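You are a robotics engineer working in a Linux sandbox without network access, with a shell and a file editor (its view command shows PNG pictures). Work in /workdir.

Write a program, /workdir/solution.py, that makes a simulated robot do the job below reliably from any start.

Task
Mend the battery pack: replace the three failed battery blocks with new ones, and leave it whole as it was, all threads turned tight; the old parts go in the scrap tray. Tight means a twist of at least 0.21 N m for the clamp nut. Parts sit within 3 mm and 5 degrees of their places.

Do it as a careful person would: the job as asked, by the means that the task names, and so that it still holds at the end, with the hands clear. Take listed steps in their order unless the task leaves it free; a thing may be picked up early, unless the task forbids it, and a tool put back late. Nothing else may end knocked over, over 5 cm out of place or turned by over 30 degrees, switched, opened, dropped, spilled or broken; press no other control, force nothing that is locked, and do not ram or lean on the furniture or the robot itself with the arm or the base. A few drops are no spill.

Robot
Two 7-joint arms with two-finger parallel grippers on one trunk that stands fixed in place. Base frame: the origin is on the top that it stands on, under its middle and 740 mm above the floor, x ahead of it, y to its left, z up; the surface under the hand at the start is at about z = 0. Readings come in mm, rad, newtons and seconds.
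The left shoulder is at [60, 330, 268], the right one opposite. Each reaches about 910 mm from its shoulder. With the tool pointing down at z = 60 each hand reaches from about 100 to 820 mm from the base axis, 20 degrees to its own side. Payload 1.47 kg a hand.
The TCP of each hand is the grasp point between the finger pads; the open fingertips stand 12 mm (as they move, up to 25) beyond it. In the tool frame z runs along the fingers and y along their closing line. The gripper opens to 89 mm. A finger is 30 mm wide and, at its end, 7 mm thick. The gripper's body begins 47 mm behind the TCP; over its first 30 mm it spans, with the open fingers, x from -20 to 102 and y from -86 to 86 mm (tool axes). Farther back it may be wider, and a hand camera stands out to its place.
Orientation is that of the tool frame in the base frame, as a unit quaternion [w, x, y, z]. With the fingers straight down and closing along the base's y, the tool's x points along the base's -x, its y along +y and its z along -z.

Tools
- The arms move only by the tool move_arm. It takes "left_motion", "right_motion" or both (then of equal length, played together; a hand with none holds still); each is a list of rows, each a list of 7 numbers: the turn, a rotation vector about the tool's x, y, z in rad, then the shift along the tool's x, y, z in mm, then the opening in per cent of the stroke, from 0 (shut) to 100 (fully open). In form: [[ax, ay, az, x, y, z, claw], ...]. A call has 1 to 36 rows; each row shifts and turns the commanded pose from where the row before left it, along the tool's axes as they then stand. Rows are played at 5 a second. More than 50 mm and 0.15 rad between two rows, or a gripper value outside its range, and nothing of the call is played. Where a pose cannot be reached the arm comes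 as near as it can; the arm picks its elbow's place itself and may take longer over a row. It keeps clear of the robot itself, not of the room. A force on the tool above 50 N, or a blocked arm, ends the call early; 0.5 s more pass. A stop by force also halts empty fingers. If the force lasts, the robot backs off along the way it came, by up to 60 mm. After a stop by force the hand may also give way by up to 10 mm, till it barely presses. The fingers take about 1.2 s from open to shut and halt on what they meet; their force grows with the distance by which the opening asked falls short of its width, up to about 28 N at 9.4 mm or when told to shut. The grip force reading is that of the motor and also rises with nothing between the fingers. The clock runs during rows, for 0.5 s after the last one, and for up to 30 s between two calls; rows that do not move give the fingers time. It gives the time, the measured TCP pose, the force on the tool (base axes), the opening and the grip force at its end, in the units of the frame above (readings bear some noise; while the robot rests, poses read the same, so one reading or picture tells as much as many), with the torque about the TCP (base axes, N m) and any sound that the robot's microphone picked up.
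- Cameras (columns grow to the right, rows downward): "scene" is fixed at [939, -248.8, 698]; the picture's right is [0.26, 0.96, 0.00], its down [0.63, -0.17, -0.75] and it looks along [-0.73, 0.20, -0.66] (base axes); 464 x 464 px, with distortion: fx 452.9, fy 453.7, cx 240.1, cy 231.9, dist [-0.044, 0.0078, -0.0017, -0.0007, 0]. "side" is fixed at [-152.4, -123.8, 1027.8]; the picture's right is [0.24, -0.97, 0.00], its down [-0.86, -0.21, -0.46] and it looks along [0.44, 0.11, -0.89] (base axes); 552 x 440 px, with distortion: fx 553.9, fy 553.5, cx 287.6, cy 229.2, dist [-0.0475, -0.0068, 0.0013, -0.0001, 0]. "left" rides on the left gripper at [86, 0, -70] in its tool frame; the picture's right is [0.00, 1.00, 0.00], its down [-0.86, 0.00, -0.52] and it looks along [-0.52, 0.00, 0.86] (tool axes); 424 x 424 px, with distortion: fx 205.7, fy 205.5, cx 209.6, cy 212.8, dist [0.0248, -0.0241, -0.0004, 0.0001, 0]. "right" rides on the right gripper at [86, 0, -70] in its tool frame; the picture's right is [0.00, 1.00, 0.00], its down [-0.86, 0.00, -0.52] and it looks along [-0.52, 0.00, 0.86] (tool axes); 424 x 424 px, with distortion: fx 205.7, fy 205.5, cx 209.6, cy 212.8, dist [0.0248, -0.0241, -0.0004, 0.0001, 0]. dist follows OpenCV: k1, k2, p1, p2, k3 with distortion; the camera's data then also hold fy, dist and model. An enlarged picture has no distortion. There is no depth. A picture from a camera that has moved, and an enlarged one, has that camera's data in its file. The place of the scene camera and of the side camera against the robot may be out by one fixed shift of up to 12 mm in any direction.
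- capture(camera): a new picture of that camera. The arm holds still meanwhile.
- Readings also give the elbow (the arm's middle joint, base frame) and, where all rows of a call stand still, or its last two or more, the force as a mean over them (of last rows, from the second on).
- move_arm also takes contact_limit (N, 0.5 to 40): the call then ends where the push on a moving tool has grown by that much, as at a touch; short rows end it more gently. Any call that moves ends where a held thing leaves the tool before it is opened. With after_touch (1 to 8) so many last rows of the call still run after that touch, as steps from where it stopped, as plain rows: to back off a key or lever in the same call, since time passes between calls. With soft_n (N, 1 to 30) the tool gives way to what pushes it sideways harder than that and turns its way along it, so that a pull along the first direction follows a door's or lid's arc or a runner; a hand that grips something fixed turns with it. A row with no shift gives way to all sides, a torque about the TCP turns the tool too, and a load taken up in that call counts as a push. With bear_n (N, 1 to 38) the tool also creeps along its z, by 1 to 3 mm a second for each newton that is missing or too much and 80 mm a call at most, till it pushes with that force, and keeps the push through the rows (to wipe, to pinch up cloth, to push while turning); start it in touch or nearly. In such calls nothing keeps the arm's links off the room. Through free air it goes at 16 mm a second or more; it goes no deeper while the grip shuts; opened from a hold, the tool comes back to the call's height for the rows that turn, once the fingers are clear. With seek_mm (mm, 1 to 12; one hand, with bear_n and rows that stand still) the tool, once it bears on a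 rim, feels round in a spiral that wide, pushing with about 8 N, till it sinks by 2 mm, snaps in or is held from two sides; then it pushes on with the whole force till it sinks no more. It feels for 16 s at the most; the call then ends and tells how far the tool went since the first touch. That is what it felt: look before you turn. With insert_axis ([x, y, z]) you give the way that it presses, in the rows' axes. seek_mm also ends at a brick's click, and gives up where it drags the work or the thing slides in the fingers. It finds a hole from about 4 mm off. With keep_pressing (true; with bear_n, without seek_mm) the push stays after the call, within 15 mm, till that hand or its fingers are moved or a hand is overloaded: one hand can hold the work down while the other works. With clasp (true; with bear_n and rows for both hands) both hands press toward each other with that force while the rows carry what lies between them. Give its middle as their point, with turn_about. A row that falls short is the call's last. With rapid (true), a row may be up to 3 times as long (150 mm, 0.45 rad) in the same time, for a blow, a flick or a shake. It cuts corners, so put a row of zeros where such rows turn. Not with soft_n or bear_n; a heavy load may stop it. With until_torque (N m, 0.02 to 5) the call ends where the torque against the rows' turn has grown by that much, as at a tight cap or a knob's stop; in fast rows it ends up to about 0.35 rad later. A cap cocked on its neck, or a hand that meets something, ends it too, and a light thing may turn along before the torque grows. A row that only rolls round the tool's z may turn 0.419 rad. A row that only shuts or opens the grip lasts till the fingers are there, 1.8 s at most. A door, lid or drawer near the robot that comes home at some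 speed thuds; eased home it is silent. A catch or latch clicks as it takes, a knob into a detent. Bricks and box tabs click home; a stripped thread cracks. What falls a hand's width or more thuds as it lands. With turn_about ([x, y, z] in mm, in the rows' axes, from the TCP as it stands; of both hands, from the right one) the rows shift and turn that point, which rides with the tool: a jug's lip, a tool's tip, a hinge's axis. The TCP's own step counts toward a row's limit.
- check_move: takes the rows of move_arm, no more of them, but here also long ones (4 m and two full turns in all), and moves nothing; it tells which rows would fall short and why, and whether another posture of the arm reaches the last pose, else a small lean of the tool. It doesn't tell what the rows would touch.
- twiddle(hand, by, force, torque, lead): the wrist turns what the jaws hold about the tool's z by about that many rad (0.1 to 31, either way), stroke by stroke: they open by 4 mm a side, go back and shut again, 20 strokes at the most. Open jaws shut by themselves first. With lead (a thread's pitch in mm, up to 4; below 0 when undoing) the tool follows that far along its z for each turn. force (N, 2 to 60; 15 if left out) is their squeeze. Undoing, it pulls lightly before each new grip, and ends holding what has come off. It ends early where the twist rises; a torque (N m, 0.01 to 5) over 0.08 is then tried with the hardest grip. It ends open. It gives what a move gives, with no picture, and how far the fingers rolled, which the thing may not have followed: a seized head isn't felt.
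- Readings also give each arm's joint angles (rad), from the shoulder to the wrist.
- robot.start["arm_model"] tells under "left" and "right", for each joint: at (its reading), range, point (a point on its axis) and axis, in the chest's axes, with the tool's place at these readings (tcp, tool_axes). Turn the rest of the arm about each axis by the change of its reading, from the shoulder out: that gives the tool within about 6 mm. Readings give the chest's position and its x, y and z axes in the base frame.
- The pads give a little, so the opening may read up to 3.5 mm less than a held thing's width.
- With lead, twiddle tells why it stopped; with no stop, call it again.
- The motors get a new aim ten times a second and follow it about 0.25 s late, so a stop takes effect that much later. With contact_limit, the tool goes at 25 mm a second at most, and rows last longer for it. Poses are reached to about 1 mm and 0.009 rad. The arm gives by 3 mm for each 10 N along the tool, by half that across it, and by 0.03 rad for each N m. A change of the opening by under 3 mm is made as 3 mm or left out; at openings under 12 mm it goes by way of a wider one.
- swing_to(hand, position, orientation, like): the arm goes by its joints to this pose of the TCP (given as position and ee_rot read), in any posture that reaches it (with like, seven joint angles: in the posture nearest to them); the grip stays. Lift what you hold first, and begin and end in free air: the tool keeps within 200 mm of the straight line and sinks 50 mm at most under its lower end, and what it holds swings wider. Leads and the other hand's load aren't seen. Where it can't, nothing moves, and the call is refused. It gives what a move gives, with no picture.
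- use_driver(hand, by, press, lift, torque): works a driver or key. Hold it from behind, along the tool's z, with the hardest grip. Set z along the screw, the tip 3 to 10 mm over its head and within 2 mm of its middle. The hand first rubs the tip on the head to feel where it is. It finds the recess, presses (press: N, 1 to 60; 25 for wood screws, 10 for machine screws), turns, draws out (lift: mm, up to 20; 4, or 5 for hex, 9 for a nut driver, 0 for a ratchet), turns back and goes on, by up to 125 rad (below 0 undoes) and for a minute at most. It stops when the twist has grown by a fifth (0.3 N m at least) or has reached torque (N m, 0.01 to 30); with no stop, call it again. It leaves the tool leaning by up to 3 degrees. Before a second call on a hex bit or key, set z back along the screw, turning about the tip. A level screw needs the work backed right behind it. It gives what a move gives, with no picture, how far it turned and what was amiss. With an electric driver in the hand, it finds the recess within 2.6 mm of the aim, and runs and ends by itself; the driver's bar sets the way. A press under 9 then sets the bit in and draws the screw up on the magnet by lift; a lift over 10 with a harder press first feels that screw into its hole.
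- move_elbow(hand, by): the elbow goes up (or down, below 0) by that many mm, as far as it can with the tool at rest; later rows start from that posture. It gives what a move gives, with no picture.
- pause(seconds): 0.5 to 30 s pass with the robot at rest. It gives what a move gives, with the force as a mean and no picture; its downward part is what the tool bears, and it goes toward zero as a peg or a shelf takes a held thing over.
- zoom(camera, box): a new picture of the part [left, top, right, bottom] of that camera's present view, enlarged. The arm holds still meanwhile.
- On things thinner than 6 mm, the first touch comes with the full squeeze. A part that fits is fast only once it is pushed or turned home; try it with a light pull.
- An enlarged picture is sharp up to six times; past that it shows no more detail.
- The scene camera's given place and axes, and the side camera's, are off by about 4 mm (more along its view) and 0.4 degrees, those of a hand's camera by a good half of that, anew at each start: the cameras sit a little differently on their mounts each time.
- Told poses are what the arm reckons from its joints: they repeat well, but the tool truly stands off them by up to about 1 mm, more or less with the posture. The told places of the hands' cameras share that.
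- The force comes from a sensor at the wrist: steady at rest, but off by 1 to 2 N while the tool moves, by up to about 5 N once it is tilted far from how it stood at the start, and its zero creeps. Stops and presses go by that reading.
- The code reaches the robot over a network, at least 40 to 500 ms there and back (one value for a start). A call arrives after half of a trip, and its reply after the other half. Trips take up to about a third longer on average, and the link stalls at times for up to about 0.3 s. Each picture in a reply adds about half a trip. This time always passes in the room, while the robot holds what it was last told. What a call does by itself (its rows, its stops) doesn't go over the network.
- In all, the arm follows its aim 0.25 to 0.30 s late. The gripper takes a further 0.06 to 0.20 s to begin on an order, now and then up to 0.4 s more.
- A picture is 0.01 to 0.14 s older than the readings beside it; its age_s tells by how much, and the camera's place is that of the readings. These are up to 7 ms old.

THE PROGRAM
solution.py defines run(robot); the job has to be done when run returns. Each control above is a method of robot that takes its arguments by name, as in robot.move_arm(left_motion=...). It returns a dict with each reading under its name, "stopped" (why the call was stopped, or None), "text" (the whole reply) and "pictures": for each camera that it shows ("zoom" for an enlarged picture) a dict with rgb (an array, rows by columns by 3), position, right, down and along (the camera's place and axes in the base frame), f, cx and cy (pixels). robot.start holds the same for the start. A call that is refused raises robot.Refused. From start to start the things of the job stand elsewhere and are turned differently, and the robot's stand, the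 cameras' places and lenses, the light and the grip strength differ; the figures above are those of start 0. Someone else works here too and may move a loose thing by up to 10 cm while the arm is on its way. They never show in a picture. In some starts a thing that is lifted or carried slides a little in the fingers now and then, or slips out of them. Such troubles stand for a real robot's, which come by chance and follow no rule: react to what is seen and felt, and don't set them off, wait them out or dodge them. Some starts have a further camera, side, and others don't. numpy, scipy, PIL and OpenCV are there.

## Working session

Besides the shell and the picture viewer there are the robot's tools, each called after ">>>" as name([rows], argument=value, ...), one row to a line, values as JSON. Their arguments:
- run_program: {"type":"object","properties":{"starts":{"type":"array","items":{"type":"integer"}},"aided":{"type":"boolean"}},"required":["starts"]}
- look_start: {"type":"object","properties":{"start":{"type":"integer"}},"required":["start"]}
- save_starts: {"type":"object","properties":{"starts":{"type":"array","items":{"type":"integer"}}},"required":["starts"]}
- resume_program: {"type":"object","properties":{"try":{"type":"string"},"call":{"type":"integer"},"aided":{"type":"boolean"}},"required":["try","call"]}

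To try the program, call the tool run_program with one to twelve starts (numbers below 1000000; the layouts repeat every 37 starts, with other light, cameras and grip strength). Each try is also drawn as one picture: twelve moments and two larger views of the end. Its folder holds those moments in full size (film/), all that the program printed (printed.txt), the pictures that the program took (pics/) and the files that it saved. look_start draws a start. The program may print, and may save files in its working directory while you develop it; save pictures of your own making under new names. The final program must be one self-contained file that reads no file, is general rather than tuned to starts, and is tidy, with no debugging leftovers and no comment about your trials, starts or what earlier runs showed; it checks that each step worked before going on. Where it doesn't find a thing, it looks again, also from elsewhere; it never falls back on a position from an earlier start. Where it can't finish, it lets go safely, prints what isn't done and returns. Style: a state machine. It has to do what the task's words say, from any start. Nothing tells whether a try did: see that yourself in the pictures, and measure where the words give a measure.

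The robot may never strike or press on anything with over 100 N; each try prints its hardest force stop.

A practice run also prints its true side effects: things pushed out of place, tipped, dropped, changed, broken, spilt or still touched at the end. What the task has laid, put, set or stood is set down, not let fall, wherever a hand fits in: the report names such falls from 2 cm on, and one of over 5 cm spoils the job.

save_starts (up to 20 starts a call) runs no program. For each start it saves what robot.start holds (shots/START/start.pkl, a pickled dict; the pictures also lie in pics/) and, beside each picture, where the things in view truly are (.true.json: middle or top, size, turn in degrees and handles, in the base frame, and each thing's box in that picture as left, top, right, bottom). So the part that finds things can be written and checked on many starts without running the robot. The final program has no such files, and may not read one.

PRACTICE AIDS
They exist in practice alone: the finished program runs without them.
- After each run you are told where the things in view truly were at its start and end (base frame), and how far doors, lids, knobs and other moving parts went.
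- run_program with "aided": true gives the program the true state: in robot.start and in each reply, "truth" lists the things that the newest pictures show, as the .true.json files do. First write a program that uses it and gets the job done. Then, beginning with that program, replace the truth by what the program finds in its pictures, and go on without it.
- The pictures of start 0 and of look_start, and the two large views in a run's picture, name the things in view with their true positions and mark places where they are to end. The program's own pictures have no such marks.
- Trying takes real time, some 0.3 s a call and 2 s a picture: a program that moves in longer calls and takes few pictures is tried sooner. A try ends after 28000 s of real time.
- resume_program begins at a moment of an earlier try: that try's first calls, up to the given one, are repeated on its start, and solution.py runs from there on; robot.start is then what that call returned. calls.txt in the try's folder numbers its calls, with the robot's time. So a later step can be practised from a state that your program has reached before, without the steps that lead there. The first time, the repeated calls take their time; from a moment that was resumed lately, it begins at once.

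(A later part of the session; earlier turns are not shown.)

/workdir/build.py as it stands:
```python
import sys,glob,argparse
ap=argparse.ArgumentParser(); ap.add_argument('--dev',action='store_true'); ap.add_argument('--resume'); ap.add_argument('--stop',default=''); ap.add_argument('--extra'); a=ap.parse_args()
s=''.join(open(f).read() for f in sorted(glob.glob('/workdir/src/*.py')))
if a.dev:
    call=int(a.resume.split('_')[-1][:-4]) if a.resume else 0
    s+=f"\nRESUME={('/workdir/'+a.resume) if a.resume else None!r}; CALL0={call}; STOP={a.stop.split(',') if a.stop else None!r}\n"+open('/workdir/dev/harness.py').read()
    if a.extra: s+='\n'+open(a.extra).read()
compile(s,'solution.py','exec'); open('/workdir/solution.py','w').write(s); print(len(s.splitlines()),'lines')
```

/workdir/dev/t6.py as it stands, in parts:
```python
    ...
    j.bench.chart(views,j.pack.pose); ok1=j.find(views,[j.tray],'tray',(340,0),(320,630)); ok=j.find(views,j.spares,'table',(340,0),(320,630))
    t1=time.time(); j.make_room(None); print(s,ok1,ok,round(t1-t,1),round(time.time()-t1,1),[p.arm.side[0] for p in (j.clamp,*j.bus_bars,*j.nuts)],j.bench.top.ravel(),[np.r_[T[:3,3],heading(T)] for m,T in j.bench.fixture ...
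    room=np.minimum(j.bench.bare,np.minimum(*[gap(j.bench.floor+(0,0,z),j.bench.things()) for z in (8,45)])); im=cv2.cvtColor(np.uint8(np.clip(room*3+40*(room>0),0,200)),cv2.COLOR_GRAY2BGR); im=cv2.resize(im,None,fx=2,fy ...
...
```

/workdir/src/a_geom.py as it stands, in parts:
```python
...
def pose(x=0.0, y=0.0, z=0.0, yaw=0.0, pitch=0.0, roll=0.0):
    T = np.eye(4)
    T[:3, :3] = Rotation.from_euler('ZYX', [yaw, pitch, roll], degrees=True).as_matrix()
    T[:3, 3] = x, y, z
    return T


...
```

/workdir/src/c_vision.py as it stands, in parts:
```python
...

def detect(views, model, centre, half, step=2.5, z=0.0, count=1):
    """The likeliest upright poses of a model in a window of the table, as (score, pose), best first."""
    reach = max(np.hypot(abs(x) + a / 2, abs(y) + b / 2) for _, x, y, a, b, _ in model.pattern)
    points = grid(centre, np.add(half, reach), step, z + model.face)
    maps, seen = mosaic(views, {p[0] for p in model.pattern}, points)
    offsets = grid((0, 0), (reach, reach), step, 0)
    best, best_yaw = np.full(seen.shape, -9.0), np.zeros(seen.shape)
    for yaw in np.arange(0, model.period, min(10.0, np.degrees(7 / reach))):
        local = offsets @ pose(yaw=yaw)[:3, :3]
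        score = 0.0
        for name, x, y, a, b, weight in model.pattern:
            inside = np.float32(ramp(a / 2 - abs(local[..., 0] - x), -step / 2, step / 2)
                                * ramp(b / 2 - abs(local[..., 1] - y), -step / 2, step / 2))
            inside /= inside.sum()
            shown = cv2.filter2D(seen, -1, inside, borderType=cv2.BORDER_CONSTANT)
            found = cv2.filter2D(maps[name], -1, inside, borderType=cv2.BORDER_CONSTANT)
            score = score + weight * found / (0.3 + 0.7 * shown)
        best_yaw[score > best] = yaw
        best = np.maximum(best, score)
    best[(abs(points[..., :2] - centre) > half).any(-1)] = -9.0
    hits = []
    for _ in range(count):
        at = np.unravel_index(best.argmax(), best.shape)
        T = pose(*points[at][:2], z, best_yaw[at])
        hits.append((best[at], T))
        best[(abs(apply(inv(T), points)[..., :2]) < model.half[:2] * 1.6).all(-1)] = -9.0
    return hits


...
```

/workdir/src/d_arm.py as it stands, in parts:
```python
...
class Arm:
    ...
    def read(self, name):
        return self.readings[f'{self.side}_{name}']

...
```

View /workdir/tmp/m.png

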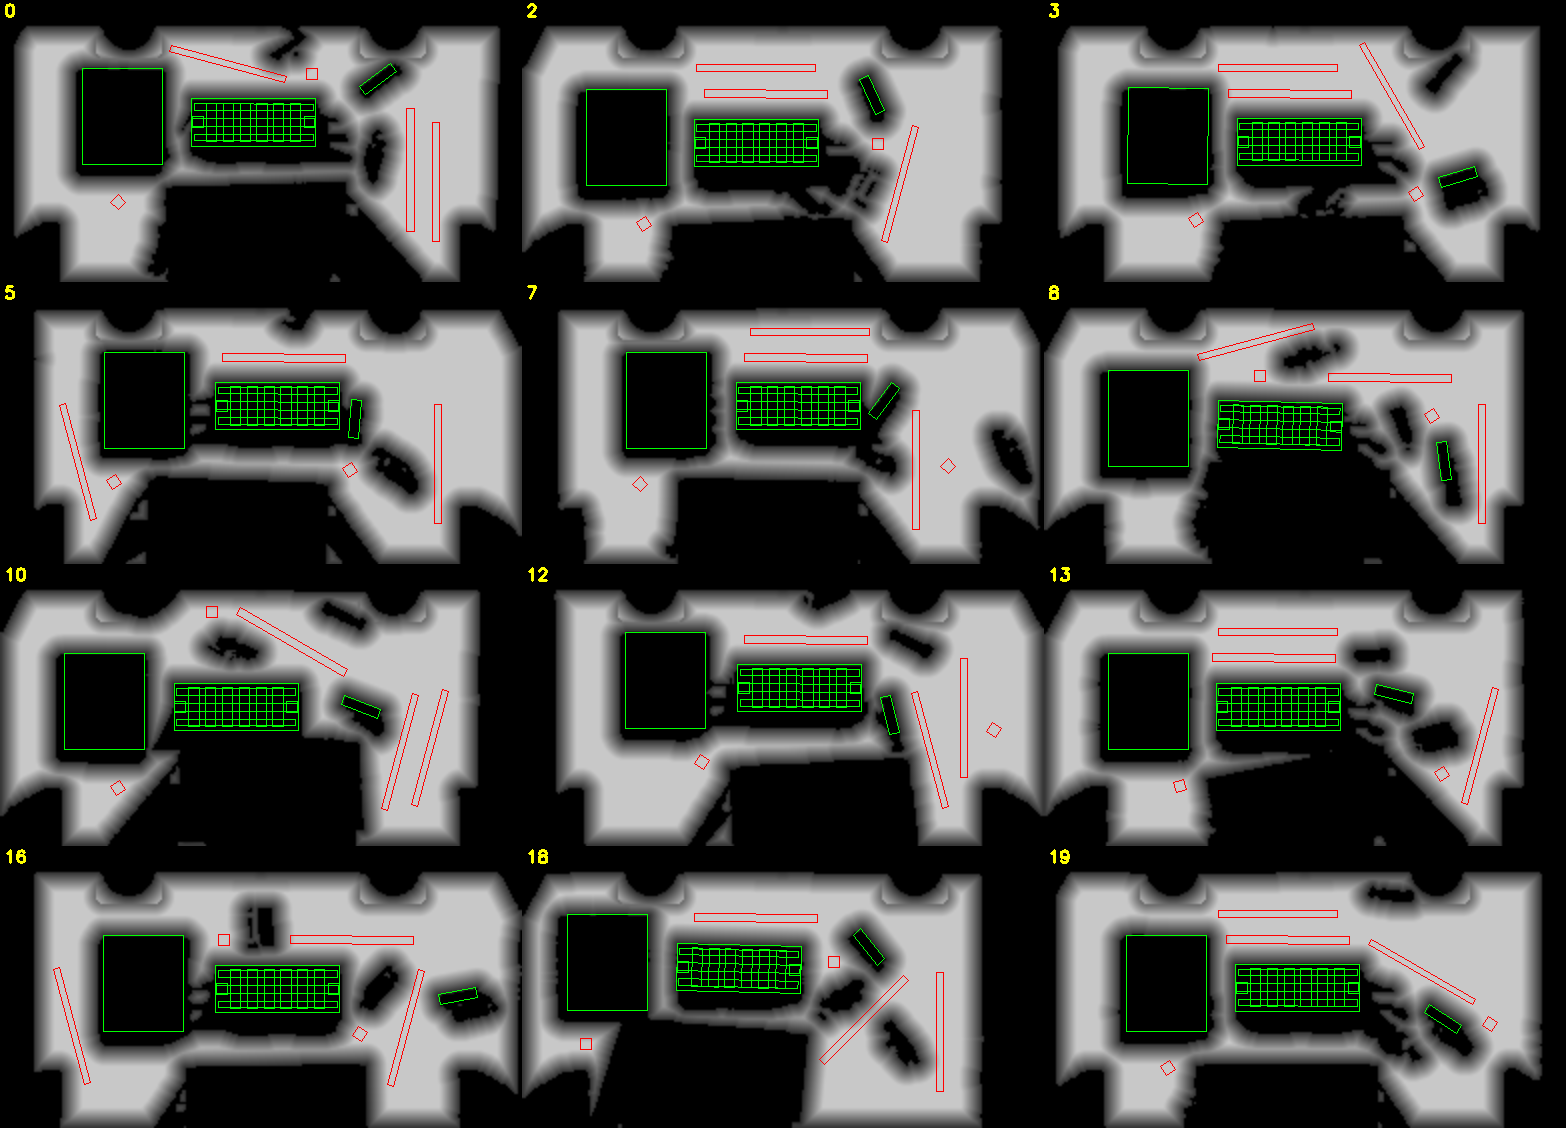

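```bash
cd /workdir && python - <<'EOF'
def sub(f,a,b):
    s=open(f).read(); assert s.count(a)==1,(f,a,s.count(a)); open(f,'w').write(s.replace(a,b))
sub('src/c_vision.py',"def detect(views, model, centre, half, step=2.5, z=0.0, count=1):","def detect(views, model, centre, half, step, count=1):")
sub('src/c_vision.py',"step, z + model.face)","step, model.face)")
sub('src/c_vision.py',"T = pose(*points[at][:2], z, best_yaw[at])","T = pose(*points[at][:2], 0, best_yaw[at])")
EOF
sed -i 's/t1=time.time(); j.make_room(None); print(s,ok1,ok,/import json; tr=[u["centre"][:2] for f in glob.glob(f"shots\/{s}\/pics\/*.true.json") for u in json.load(open(f))["things"] if u["name"]=="battery block" and u["centre"][2]<35]; print([round(min(np.hypot(*(p.pose[:2,3]-c)) for c in tr)) for p in j.spares]); t1=time.time(); j.make_room(None); print(s,ok1,ok,/' dev/t6.py; python dev/t6.py
```

```text
[5, 4, 7]
0 True True 8.3 4.0 ['l', 'l', 'r', 'r', 'l'] [  70. -610.  695.  590.] [array([ 516.37,  -10.79, -109.76,    2.  ])]
[2, 4, 2]
2 True True 8.6 4.0 ['l', 'l', 'l', 'r', 'l'] [  70. -645.  695.  540.] [array([ 612.02,  -50.77, -109.76,    2.  ])]
[10, 9, 32]
3 True True 8.6 4.2 ['l', 'l', 'r', 'r', 'l'] [  70. -610.  695.  580.] [array([ 600.93,   21.69, -109.76,    2.  ])]
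[5, 7, 23]
5 True True 9.1 4.1 ['r', 'l', 'r', 'r', 'l'] [  70. -560.  695.  645.] [array([ 552.56,  -56.75, -109.76,   -2.  ])]
[5, 5, 3]
7 True True 8.6 3.9 ['r', 'r', 'l', 'r', 'l'] [  70. -555.  695.  635.] [array([ 549.68,  -35.87, -109.76,   -1.  ])]
[3, 3, 3]
8 True True 9.1 4.1 ['r', 'l', 'r', 'r', 'l'] [  70. -645.  695.  540.] [array([ 523.11,  -15.  , -109.76,   -0.  ])]
[4, 3, 1]
10 True True 8.9 4.0 ['r', 'l', 'l', 'r', 'l'] [  70. -645.  695.  540.] [array([ 514.02,   21.1 , -109.76,    4.  ])]
[0, 5, 9]
12 True True 9.2 4.4 ['r', 'l', 'r', 'r', 'l'] [  70. -565.  695.  645.] [array([ 553.82,   92.69, -109.76,    3.  ])]
[2, 2, 1]
13 True True 9.0 3.9 ['l', 'l', 'l', 'r', 'l'] [  70. -645.  695.  540.] [array([ 546.91,  -15.4 , -109.76,   11.  ])]
[5, 3, 0]
16 True True 8.7 4.2 ['l', 'r', 'r', 'r', 'l'] [  70. -560.  695.  645.] [array([ 604.63,   38.37, -109.76,    1.  ])]
[2, 2, 1]
18 True True 8.7 3.7 ['l', 'r', 'l', 'r', 'l'] [  70. -645.  695.  495.] [array([ 505.3 , -166.9 , -109.76,   -5.  ])]
[9, 2, 6]
19 True True 8.5 4.2 ['l', 'l', 'l', 'r', 'l'] [  70. -615.  695.  585.] [array([ 603.11,  -45.  , -109.76,   -0.  ])]
```

```bash
cd /workdir && python build.py --dev
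```

```text
1834 lines
```

>>> run_program(starts=[1], aided=true)

```text
start 1: the program ran to its end; ended at 1078 s after 618 calls; force stops 0; side effects: none; picture: runs/021_start1/film.png
truly, at the start (base frame, mm): battery block middle [419.0, 282.0, 33.0], turned 151.0 degrees; battery block middle [365.0, 103.0, 39.0], turned -90.0 degrees; battery block middle [275.0, 282.0, 33.0], turned 175.0 degrees; battery block middle [365.0, 19.0, 39.0], turned -90.0 degrees; battery block middle [365.0, -23.0, 39.0], turned -90.0 degrees; battery block middle [326.0, 476.0, 33.0], turned 0.0 degrees; clamp bar middle [365.0, 40.0, 80.0], turned -90.0 degrees; red bus bar middle [403.0, 40.0, 84.0], turned -90.0 degrees; black bus bar middle [327.0, 40.0, 84.0], turned -90.0 degrees; clamp nut middle [365.0, 180.0, 91.0], turned -90.0 degrees; clamp nut middle [365.0, -100.0, 91.0], turned -90.0 degrees; failed battery block middle [365.0, 145.0, 39.0], turned -90.0 degrees; failed battery block middle [365.0, 61.0, 39.0], turned -90.0 degrees; failed battery block middle [365.0, -65.0, 39.0], turned -90.0 degrees; scrap tray top [345.0, -290.0, 4.0], turned -90.0 degrees; battery cradle middle [365.0, 40.0, 43.0], turned -90.0 degrees
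truly, at the end (base frame, mm): battery block middle [364.0, 146.0, 39.0], turned -90.0 degrees; battery block middle [364.0, 103.0, 39.0], turned -90.0 degrees; battery block middle [365.0, 61.0, 39.0], turned -90.0 degrees; battery block middle [364.0, 19.0, 39.0], turned -90.0 degrees; battery block middle [364.0, -23.0, 39.0], turned -90.0 degrees; battery block middle [363.0, -65.0, 39.0], turned -90.0 degrees; clamp bar middle [363.0, 41.0, 80.0], turned 90.0 degrees; red bus bar middle [402.0, 40.0, 84.0], turned -90.0 degrees; black bus bar middle [326.0, 40.0, 84.0], turned -90.0 degrees; clamp nut middle [364.0, 180.0, 91.0], turned -9.0 degrees; clamp nut middle [364.0, -100.0, 91.0], turned -106.0 degrees; failed battery block middle [401.0, -359.0, 37.0], turned -90.0 degrees; failed battery block middle [290.0, -219.0, 37.0], turned -90.0 degrees; failed battery block middle [435.0, -254.0, 37.0], turned 180.0 degrees; scrap tray top [345.0, -290.0, 4.0], turned -90.0 degrees; scrap tray middle [345.0, -290.0, 20.0], turned -90.0 degrees
FIT_BLOCK: the new block does not stand right in the pack
FIT_BAR: the clamp bar does not lie flat
The pack is mended.
clock 1078 calls 618
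```

```bash
cd /workdir && grep -E "===|FIT|TROUBLE|DETECT|heard|LIKE|SETTLE|SHIFT|PROBE|CPU|CHART|MAKE_ROOM|GRIP|check" runs/021_start1/log.txt | cut -c1-210
```

```text
=== survey  call 0 t 0
   DETECT v3 PACK [(0.95, 358, 36, 0), (0.42, 438, -212, -180), (0.29, 202, -268, 0), (0.26, 534, -40, -16), (0.26, 342, -212, -8)]
   CHART top [  40. -555.  695.  645.] leaflet [array([ 576.58,  -19.4 , -109.76,   -8.  ])]
   DETECT v3 TRAY [(0.89, 344, -288, 180), (0.14, 432, 80, 55), (0.09, 524, -68, 172), (0.05, 332, 216, 180), (0.02, 636, -248, 71)]
   DETECT v3 NEW_BLOCK [(0.91, 325, 475, 87), (0.88, 272, 280, -98), (0.82, 418, 280, -123), (0.66, 305, 480, 62), (0.55, 370, 102, 0)]
=== calibrate left call 4 t 4
   CPU 8.2
   DETECT v5 PACK [(0.98, 361, 36, 0)]
   FIT run/calibrate v5 GAUGE q0.78 d[ 1.86  0.97  0.   -0.    0.   -0.34] err[-2.14 -3.03  0.  ] dyaw-0.3 tilt0 mount[-0.36 -1.85  7.3   0.07 -0.01 -0.01]
   FIT run/calibrate v5 GAUGE q0.74 d[ 2.27  3.33 -0.   -0.01 -0.02 -0.08] err[0.12 0.3  0.  ] dyaw-0.4 tilt0 mount[ 1.91  0.94 -0.18  0.06  0.15  0.22]
=== calibrate right call 15 t 30
   CPU 2.7
   DETECT v10 PACK [(0.98, 362, 40, 0)]
   FIT run/calibrate v10 GAUGE q0.79 d[ 0.85  0.95 -0.   -0.    0.   -0.01] err[-2.    1.23 -0.  ] dyaw-0.0 tilt0 mount[-0.31  0.08 -3.15 -0.03 -0.01 -0.  ]
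   FIT run/calibrate v10 GAUGE q0.93 d[ 1.54 -0.67  0.   -0.1  -0.06 -0.03] err[-0.55  0.7  -0.  ] dyaw-0.0 tilt0 mount[-0.26  0.04  1.39 -0.05 -0.06 -0.08]
=== read_blocks  call 26 t 54
   CPU 2.8
=== make_room  call 28 t 58
   MAKE_ROOM [('clamp bar', 'right', [245.0, 30.0, 0.0, 90.0]), ('red bus bar', 'right', [180.0, 60.0, 0.0, 90.0]), ('black bus bar', 'left', [440.0, 465.0, 0.0, -120.0]), ('clamp nut', 'right', [445.0, -470.0,
=== undo_nut clamp nut call 28 t 58
   CPU 4.2
   GRIP right clamp nut pack cost0 width27.5 open47.5 steps0 tool[364.46 -99.44 113.5  179.97] lean0 wind217
   FIT close_in/sight v16 NUT q0.75 d[-0.63 -0.54 -0.   -0.   -0.   -0.04] err[-1.17  0.02 -0.5 ] dyaw0.0 tilt0 
=== put_aside clamp nut call 68 t 142
   FIT set_down/sight v17 NUT q0.81 d[ 0.96 -0.22  0.    0.    0.    0.42] err[-0.15  1.41  0.  ] dyaw0.0 tilt0 
=== undo_nut clamp nut call 74 t 155
   GRIP left clamp nut pack cost0 width27.5 open47.5 steps0 tool[364.61 180.56 113.5  179.97] lean0 wind206
   FIT close_in/sight v18 NUT q0.70 d[-0.45 -0.31 -0.   -0.   -0.   -0.13] err[-0.84  0.25 -0.5 ] dyaw0.0 tilt0 
=== put_aside clamp nut call 121 t 250
   FIT set_down/sight v19 NUT q0.85 d[ 0.2  -0.21  0.    0.    0.   -0.46] err[-0.04 -0.06  0.  ] dyaw0.0 tilt0 
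=== lift_bar clamp bar call 127 t 260
   GRIP right clamp bar pack cost0 width12.0 open23 steps0 tool[364.54  40.56 103.   -90.03] lean0 wind141
   FIT close_in/sight v20 CLAMP_BAR q0.60 d[-0.11  1.27  0.   -0.   -0.    0.05] err[-1.74  0.45  0.  ] dyaw0.0 tilt0 
=== put_aside clamp bar call 136 t 277
   FIT set_down/sight v21 CLAMP_BAR q0.90 d[-0.38  0.47  0.    0.    0.   -0.03] err[-0.66  0.87  0.  ] dyaw-0.0 tilt0 
=== lift_bar red bus bar call 142 t 286
   GRIP right red bus bar pack cost0 width16.0 open36 steps0 tool[402.54  40.54 100.5  -90.03] lean0 wind137
   FIT close_in/sight v22 RED_BAR q0.65 d[-0.19  0.17 -0.   -0.    0.    0.2 ] err[-0.63  0.35 -0.  ] dyaw0.2 tilt0 
149 296.6 r run/lift_bar n4  p[403.4, 40.5, 116.4] y-89.8 j-37 F[-0.1  0.3 -1.4] T-0.01 w16.0 heard: pop
=== put_aside red bus bar call 150 t 298
   FIT set_down/sight v23 RED_BAR q0.64 d[-0.02 -0.11 -0.   -0.   -0.   -0.12] err[ 0.05  0.27 -0.  ] dyaw-0.1 tilt0 
=== lift_bar black bus bar call 156 t 308
   GRIP left black bus bar pack cost0 width16.0 open36 steps0 tool[326.54  40.58 100.5  -90.03] lean0 wind317
   FIT close_in/sight v24 BLACK_BAR q0.72 d[ 0.21  0.79 -0.   -0.   -0.   -0.17] err[-1.26  0.79 -0.  ] dyaw-0.2 tilt0 
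165 325.2 l run/lift_bar n4  p[326.9, 41.4, 116.1] y-90.3 j139 F[ 0.4 -0.1 -1.6] T0.01 w16.0 heard: pop
=== put_aside black bus bar call 166 t 326
   FIT set_down/sight v25 BLACK_BAR q0.82 d[-0.17 -0.26 -0.    0.   -0.   -0.45] err[-0.53  0.81 -0.  ] dyaw-0.5 tilt0 
=== scrap_block failed block call 173 t 339
   CPU 5.1
   GRIP right failed block pack cost0 width25.0 open28.4 steps0 tool[364.48 -64.44  67.5  179.97] lean0 wind221
   FIT close_in/sight v26 FAILED_BLOCK q0.97 d[-0.62  0.   -0.    0.   -0.    0.1 ] err[-1.14  0.56 -0.  ] dyaw0.1 tilt0 
   FIT scrap_block/sight v27 TRAY q0.85 d[-0.14  1.14 -0.    0.    0.    0.27] err[-0.87  0.86 -0.  ] dyaw0.1 tilt0 
   SHIFT scrap tray [-0.14  1.14  0.    0.    0.    0.27]
   FIT set_down/sight v28 FAILED_BLOCK q0.97 d[ 0.23 -0.85 -0.    0.   -0.    0.09] err[-0.56  0.72 -0.  ] dyaw-0.1 tilt0 
=== scrap_block failed block call 189 t 371
   GRIP right failed block pack cost0 width25.0 open28.4 steps0 tool[364.55  61.56  67.5  179.97] lean0 wind232
   FIT close_in/sight v29 FAILED_BLOCK q0.97 d[-0.45 -0.07 -0.    0.   -0.    0.07] err[-0.9   0.49 -0.  ] dyaw0.0 tilt0 
   FIT scrap_block/sight v30 TRAY q0.82 d[-1.42 -0.31 -0.   -0.    0.   -0.57] err[ 0.55  1.17 -0.  ] dyaw-0.5 tilt0 
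   SHIFT scrap tray [-1.42 -0.31  0.    0.    0.   -0.57]
   FIT set_down/sight v31 FAILED_BLOCK q0.99 d[-0.03  0.78 -0.   -0.   -0.    0.03] err[-1.15  0.68 -0.  ] dyaw0.0 tilt0 
=== scrap_block failed block call 204 t 394
   CPU 4.1
   GRIP right failed block pack cost0 width25.0 open28.4 steps0 tool[364.59 145.56  67.5  179.97] lean0 wind237
   FIT close_in/sight v32 FAILED_BLOCK q0.99 d[-0.95 -0.24 -0.    0.   -0.    0.11] err[-1.35  0.32 -0.  ] dyaw0.1 tilt0 
   FIT scrap_block/sight v33 TRAY q0.47 d[ 5.26 -1.95 -0.    0.   -0.   -0.62] err[-4.69  3.17 -0.  ] dyaw-1.1 tilt0 
   SHIFT scrap tray [ 5.26 -1.95  0.    0.    0.   -0.62]
   FIT set_down/sight v34 FAILED_BLOCK q0.99 d[ 0.31  0.11 -0.    0.   -0.    0.04] err[-0.32 -0.13 -0.  ] dyaw-0.3 tilt0 
=== fit_block new block call 218 t 420
   GRIP left new block table cost0 width25.0 open45 steps0 tool[325.   475.    61.5  -92.62] lean0 wind239
   FIT close_in/sight v35 NEW_BLOCK q0.98 d[ 0.74 -1.27  0.    0.   -0.    2.02] err[ 0.31 -0.32  0.  ] dyaw-0.6 tilt0 
   FIT close_in/sight v36 NEW_BLOCK q0.98 d[-0.63 -0.09  0.   -0.   -0.    0.04] err[ 0.38 -0.95  0.  ] dyaw-0.6 tilt0 
   FIT fit_block/sight v37 NEW_BLOCK q0.99 d[ 0.2   0.14  0.    0.   -0.   -0.43] err[-0.11  0.44  0.  ] dyaw-0.8 tilt0 
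=== fit_block new block call 234 t 446
   GRIP left new block table cost0 width25.0 open45 steps0 tool[272.5  280.    61.5  -97.85] lean0 wind275
   FIT close_in/sight v38 NEW_BLOCK q0.98 d[-2.13  2.39  0.   -0.    0.    2.97] err[ 0.16 -0.22  0.  ] dyaw0.1 tilt0 
   FIT close_in/sight v39 NEW_BLOCK q0.95 d[-0.09 -0.07  0.   -0.   -0.    0.  ] err[ 0.09 -0.12  0.  ] dyaw0.1 tilt0 
   FIT fit_block/sight v40 NEW_BLOCK q0.99 d[ 0.92 -0.05  0.   -0.   -0.   -0.33] err[0.13 0.12 0.  ] dyaw-0.7 tilt0 
=== fit_block new block call 248 t 473
   GRIP left new block table cost0 width25.0 open45 steps0 tool[417.5  280.    61.5   57.18] lean0 wind65
   FIT close_in/sight v41 NEW_BLOCK q0.98 d[-3.02  0.69  0.    0.    0.    3.33] err[0.71 0.16 0.  ] dyaw-0.5 tilt0 
   FIT close_in/sight v42 NEW_BLOCK q0.98 d[-0.52 -0.07  0.    0.    0.    0.03] err[0.91 0.65 0.  ] dyaw-0.5 tilt0 
   FIT fit_block/sight v43 NEW_BLOCK q0.08 d[ 1.35  0.93 -0.   -0.    0.    1.24] err[ 1.73  1.1  -9.  ] dyaw0.8 tilt11 
   FIT fit_block/sight v43 NEW_BLOCK q0.31 d[-3.4  -1.57  0.   -0.   -0.   -0.  ] err[-14.49  -0.84  -9.  ] dyaw-0.7 tilt11 
   LIKE fit_block/sight v[43] NEW_BLOCK at[366.38 145.18  39.  ] tilt0 match0.48 gain0.35 err[ 0.38  0.18 -9.  ] dyaw-0.5 tilt11
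!!! TROUBLE fit_block the new block does not stand right in the pack
=== recover  call 276 t 520
=== search pack call 277 t 521
   LIKE search/seen_at v[44, 45, 46, 47] JOINED at[366.13  39.68  43.  ] tilt0 match0.64 gain0.55 
   LIKE search/check_others v[44, 45, 46, 47] CLAMP_BAR at[244.34  34.87  12.  ] tilt0 match0.98 gain-0.00 err[-0.66  0.87  0.  ] dyaw-0.0 tilt0
   LIKE search/check_others v[44, 45, 46, 47] RED_BAR at[175.05  65.27  12.  ] tilt0 match0.92 gain-0.00 err[0.05 0.27 0.  ] dyaw-0.1 tilt0
   LIKE search/check_others v[44, 45, 46, 47] BLACK_BAR at[439.47 465.81  12.  ] tilt0 match0.76 gain-0.20 err[-0.53  0.81 -0.  ] dyaw-0.5 tilt0
   LIKE search/check_others v[44, 45, 46, 47] NUT at[529.96 268.94  15.  ] tilt0 match0.85 gain-0.04 err[-0.04 -0.06  0.  ] dyaw0.0 tilt0
   LIKE search/seen_at v[48, 49, 50, 51] JOINED at[365.58  41.16  43.  ] tilt0 match0.63 gain0.56 
   FIT run/search v48 JOINED q0.65 d[-0.62 -0.63 -0.    0.    0.    0.67]  
   SHIFT pack [-0.2   0.25  0.    0.    0.    0.41]
=== search new block call 301 t 548
   LIKE search/seen_at v[52, 53, 54, 55] NEW_BLOCK at[367.28 145.87  45.26] tilt12 match0.69 gain0.45 err[ 1.28  0.87 -2.74] dyaw-0.4 tilt11
   LIKE search/check_others v[52, 53, 54, 55] CLAMP_BAR at[244.34  34.87  12.  ] tilt0 match0.98 gain-0.01 err[-0.66  0.87  0.  ] dyaw-0.0 tilt0
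   LIKE search/check_others v[52, 53, 54, 55] RED_BAR at[175.05  65.27  12.  ] tilt0 match0.91 gain-0.00 err[0.05 0.27 0.  ] dyaw-0.1 tilt0
   LIKE search/check_others v[52, 53, 54, 55] BLACK_BAR at[439.47 465.81  12.  ] tilt0 match0.80 gain-0.17 err[-0.53  0.81 -0.  ] dyaw-0.5 tilt0
   LIKE search/check_others v[52, 53, 54, 55] NUT at[529.96 268.94  15.  ] tilt0 match0.90 gain-0.05 err[-0.04 -0.06  0.  ] dyaw0.0 tilt0
   LIKE search/seen_at v[56, 57, 58, 59] NEW_BLOCK at[367.14 146.11  46.99] tilt11 match0.81 gain0.43 err[ 1.14  1.11 -1.01] dyaw-0.8 tilt11
   FIT run/search v56 NEW_BLOCK q0.96 d[-0.18 -0.02  0.35 -0.01 -0.39  0.31] err[ 0.67  1.1  -0.75] dyaw-0.5 tilt11 
   SETTLE new block astray [373.19 146.45  14.91  -0.52] tilt 11 err[ 0.67  1.1  -0.75] dyaw-0.5 tilt11
=== fit_block new block call 325 t 574
   GRIP left new block astray cost0 width25.0 open28.4 steps0 tool[361.05 145.8   75.19 179.48] lean11 wind211
   LIKE close_in/sight v[60] NEW_BLOCK at[366.67 146.1   47.25] tilt11 match0.81 gain0.66 err[ 0.67  1.1  -0.75] dyaw-0.5 tilt11
   LIKE close_in/sight v[61] NEW_BLOCK at[366.67 146.1   47.25] tilt11 match0.75 gain0.57 err[ 0.67  1.1  -0.75] dyaw-0.5 tilt11
   FIT fit_block/sight v62 NEW_BLOCK q0.99 d[-0.8   0.71 -0.    0.   -0.   -0.19] err[-0.25 -0.13 -0.  ] dyaw-0.4 tilt0 
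=== fit_bar red bus bar call 338 t 596
   GRIP right red bus bar table cost0 width16.0 open36 steps0 tool[175.05  65.27  28.5  -90.12] lean0 wind164
   FIT close_in/sight v63 RED_BAR q0.72 d[ 0.25  0.19 -0.    0.   -0.    0.04] err[-0.14  0.51 -0.  ] dyaw-0.1 tilt0 
   FIT close_in/sight v64 RED_BAR q0.87 d[-0.01 -0.01 -0.67 -0.   -0.    0.06] err[-0.13  0.5  -0.67] dyaw-0.0 tilt0 
   FIT close_in/sight v65 RED_BAR q0.49 d[-0.08  0.16  0.26 -0.   -0.    0.01] err[-0.29  0.43  0.26] dyaw-0.0 tilt0 
356 629.0 r snaps/bear n6 [36] p[402.7, 43.0, 97.7] y-89.7 j-29 F[ -8.7 -12.4  27.8] T-0.16 w16.0 heard: snap
=== fit_bar black bus bar call 358 t 632
   GRIP left black bus bar table cost0 width16.0 open36 steps0 tool[ 439.47  465.81   28.5  -120.55] lean0 wind220
   FIT close_in/sight v66 BLACK_BAR q0.52 d[-0.09 -0.39 -0.   -0.    0.   -0.08] err[-0.24  0.53 -0.  ] dyaw-0.6 tilt0 
   FIT close_in/sight v67 BLACK_BAR q0.84 d[ 0.01  0.25 -0.73  0.   -0.    0.2 ] err[-0.45  0.66 -0.73] dyaw-0.4 tilt0 
   FIT close_in/sight v68 BLACK_BAR q0.85 d[ 0.02 -0.55 -0.87  0.   -0.    0.09] err[ 0.03  0.4  -0.87] dyaw-0.3 tilt0 
375 660.9 l snaps/bear n6 [30] p[326.4, 40.5, 100.2] y-90.0 j160 F[-9.  11.3 28.2] T0.04 w16.0 heard: snap
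=== fit_bar clamp bar call 377 t 665
   GRIP right clamp bar table cost0 width12.0 open32 steps0 tool[244.34  34.87  35.   -90.03] lean0 wind153
   FIT close_in/sight v69 CLAMP_BAR q0.87 d[ 0.1   0.04 -0.    0.   -0.    0.03] err[-0.71  0.97 -0.  ] dyaw0.0 tilt0 
   FIT close_in/sight v70 CLAMP_BAR q0.88 d[ 0.   -0.   -0.34 -0.   -0.   -0.05] err[-0.7   0.97 -0.34] dyaw-0.0 tilt0 
   FIT close_in/sight v71 CLAMP_BAR q0.82 d[ 0.   -0.29 -0.53  0.   -0.    0.01] err[-0.42  0.97 -0.53] dyaw-0.0 tilt0 
   PROBE 9.7
!!! TROUBLE fit_bar the clamp bar does not lie flat
=== recover  call 406 t 710
=== search pack call 407 t 711
   LIKE search/seen_at v[72, 73, 74, 75] JOINED at[364.15  39.97  48.  ] tilt0 match0.64 gain0.62 
   LIKE search/check_others v[72, 73, 74, 75] NUT at[529.96 268.94  15.  ] tilt0 match0.74 gain-0.10 err[-0.04 -0.06  0.  ] dyaw0.0 tilt0
   LIKE search/seen_at v[76, 77, 78, 79] JOINED at[365.2   40.49  48.  ] tilt0 match0.63 gain0.60 
   FIT run/search v76 JOINED q0.29 d[-0.47 -0.54 -0.    0.    0.    0.23]  
   SHIFT pack [ 0.25 -0.05  0.    0.    0.   -0.26]
=== search clamp bar call 432 t 743
   LIKE search/seen_at v[80, 81, 82, 83] CLAMP_BAR at[360.97  39.52  87.36] tilt20 match0.97 gain0.94 err[-1.03  0.52 -1.64] dyaw-1.8 tilt10
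   LIKE search/check_others v[80, 81, 82, 83] NUT at[529.96 268.94  15.  ] tilt0 match0.75 gain-0.09 err[-0.04 -0.06  0.  ] dyaw0.0 tilt0
   LIKE search/seen_at v[84, 85, 86, 87] CLAMP_BAR at[362.03  39.87  89.1 ] tilt7 match0.99 gain0.98 err[0.03 0.87 0.1 ] dyaw-1.2 tilt10
   FIT run/search v84 CLAMP_BAR q0.49 d[-0.22  0.14  0.64  1.84 -0.71  0.29] err[-0.28  1.19  0.73] dyaw-1.0 tilt10 
   SETTLE clamp bar astray [363.45  40.76  77.87 -89.98] tilt 9 err[-0.28  1.19  0.73] dyaw-1.0 tilt10
=== fit_bar clamp bar call 456 t 768
   GRIP right clamp bar astray cost0 width12.0 open18 steps0 tool[358.4   39.11 112.46 -89.98] lean9 wind141
   LIKE close_in/sight v[88] CLAMP_BAR at[361.72  40.19  89.73] tilt9 match0.99 gain0.99 err[-0.28  1.19  0.73] dyaw-1.0 tilt10
   LIKE close_in/sight v[89] CLAMP_BAR at[361.72  40.19  89.73] tilt9 match0.99 gain0.99 err[-0.28  1.19  0.73] dyaw-1.0 tilt10
   LIKE close_in/sight v[90] CLAMP_BAR at[361.72  40.19  89.73] tilt9 match0.98 gain0.97 err[-0.28  1.19  0.73] dyaw-1.0 tilt10
   PROBE -0.8
=== start_nut clamp nut call 482 t 811
   GRIP right clamp nut table cost0 width27.5 open47.5 steps0 tool[ 443.85 -468.59   38.     30.32] lean0 wind310
   FIT close_in/sight v91 NUT q0.86 d[ 0.25  0.74  0.   -0.   -0.    0.3 ] err[-0.91  1.25  0.  ] dyaw0.0 tilt0 
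   FIT close_in/sight v92 NUT q0.81 d[-0.36  0.41  0.   -0.   -0.    0.25] err[-1.08  0.74  0.  ] dyaw0.0 tilt0 
   FIT close_in/sight v93 NUT q0.71 d[ 0.19 -0.76 -0.    0.    0.    0.72] err[-0.52  1.29 -0.  ] dyaw0.0 tilt0 
=== start_nut clamp nut call 521 t 888
   GRIP left clamp nut table cost0 width27.5 open47.5 steps0 tool[529.96 268.94  38.   -60.62] lean0 wind307
   FIT close_in/sight v94 NUT q0.82 d[-0.27  0.68  0.   -0.    0.   -0.52] err[-0.72 -0.32  0.  ] dyaw0.0 tilt0 
   FIT close_in/sight v95 NUT q0.84 d[ 0.49 -0.31  0.   -0.    0.   -0.18] err[-0.4   0.17  0.  ] dyaw0.0 tilt0 
   FIT close_in/sight v96 NUT q0.70 d[-0.19 -0.27 -0.   -0.    0.   -0.76] err[-0.13 -0.03 -0.  ] dyaw0.0 tilt0 
=== tighten_nut clamp nut call 560 t 961
   GRIP left clamp nut pack cost0 width27.5 open47.5 steps0 tool[363.87 180.45 115.31  -0.  ] lean0 wind26
   FIT close_in/sight v97 NUT q0.67 d[ 0.12 -0.02  0.    0.   -0.    0.21] err[-0.01  0.43 -0.69] dyaw0.0 tilt0 
=== tighten_nut clamp nut call 582 t 1004
   GRIP right clamp nut pack cost0 width27.5 open47.5 steps0 tool[364.23 -99.77 115.48  90.  ] lean0 wind307
   FIT close_in/sight v98 NUT q0.67 d[-1.3   0.54 -0.   -0.   -0.    1.13] err[-1.08  0.77 -0.52] dyaw0.0 tilt0 
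=== tighten_nut clamp nut call 605 t 1054
   GRIP left clamp nut pack cost0 width27.5 open47.5 steps0 tool[ 363.99  180.43  112.99 -179.79] lean0 wind206
   FIT close_in/sight v99 NUT q0.69 d[ 0.13 -0.37  0.    0.    0.   -0.16] err[ 0.11  0.06 -1.01] dyaw0.0 tilt0 
```

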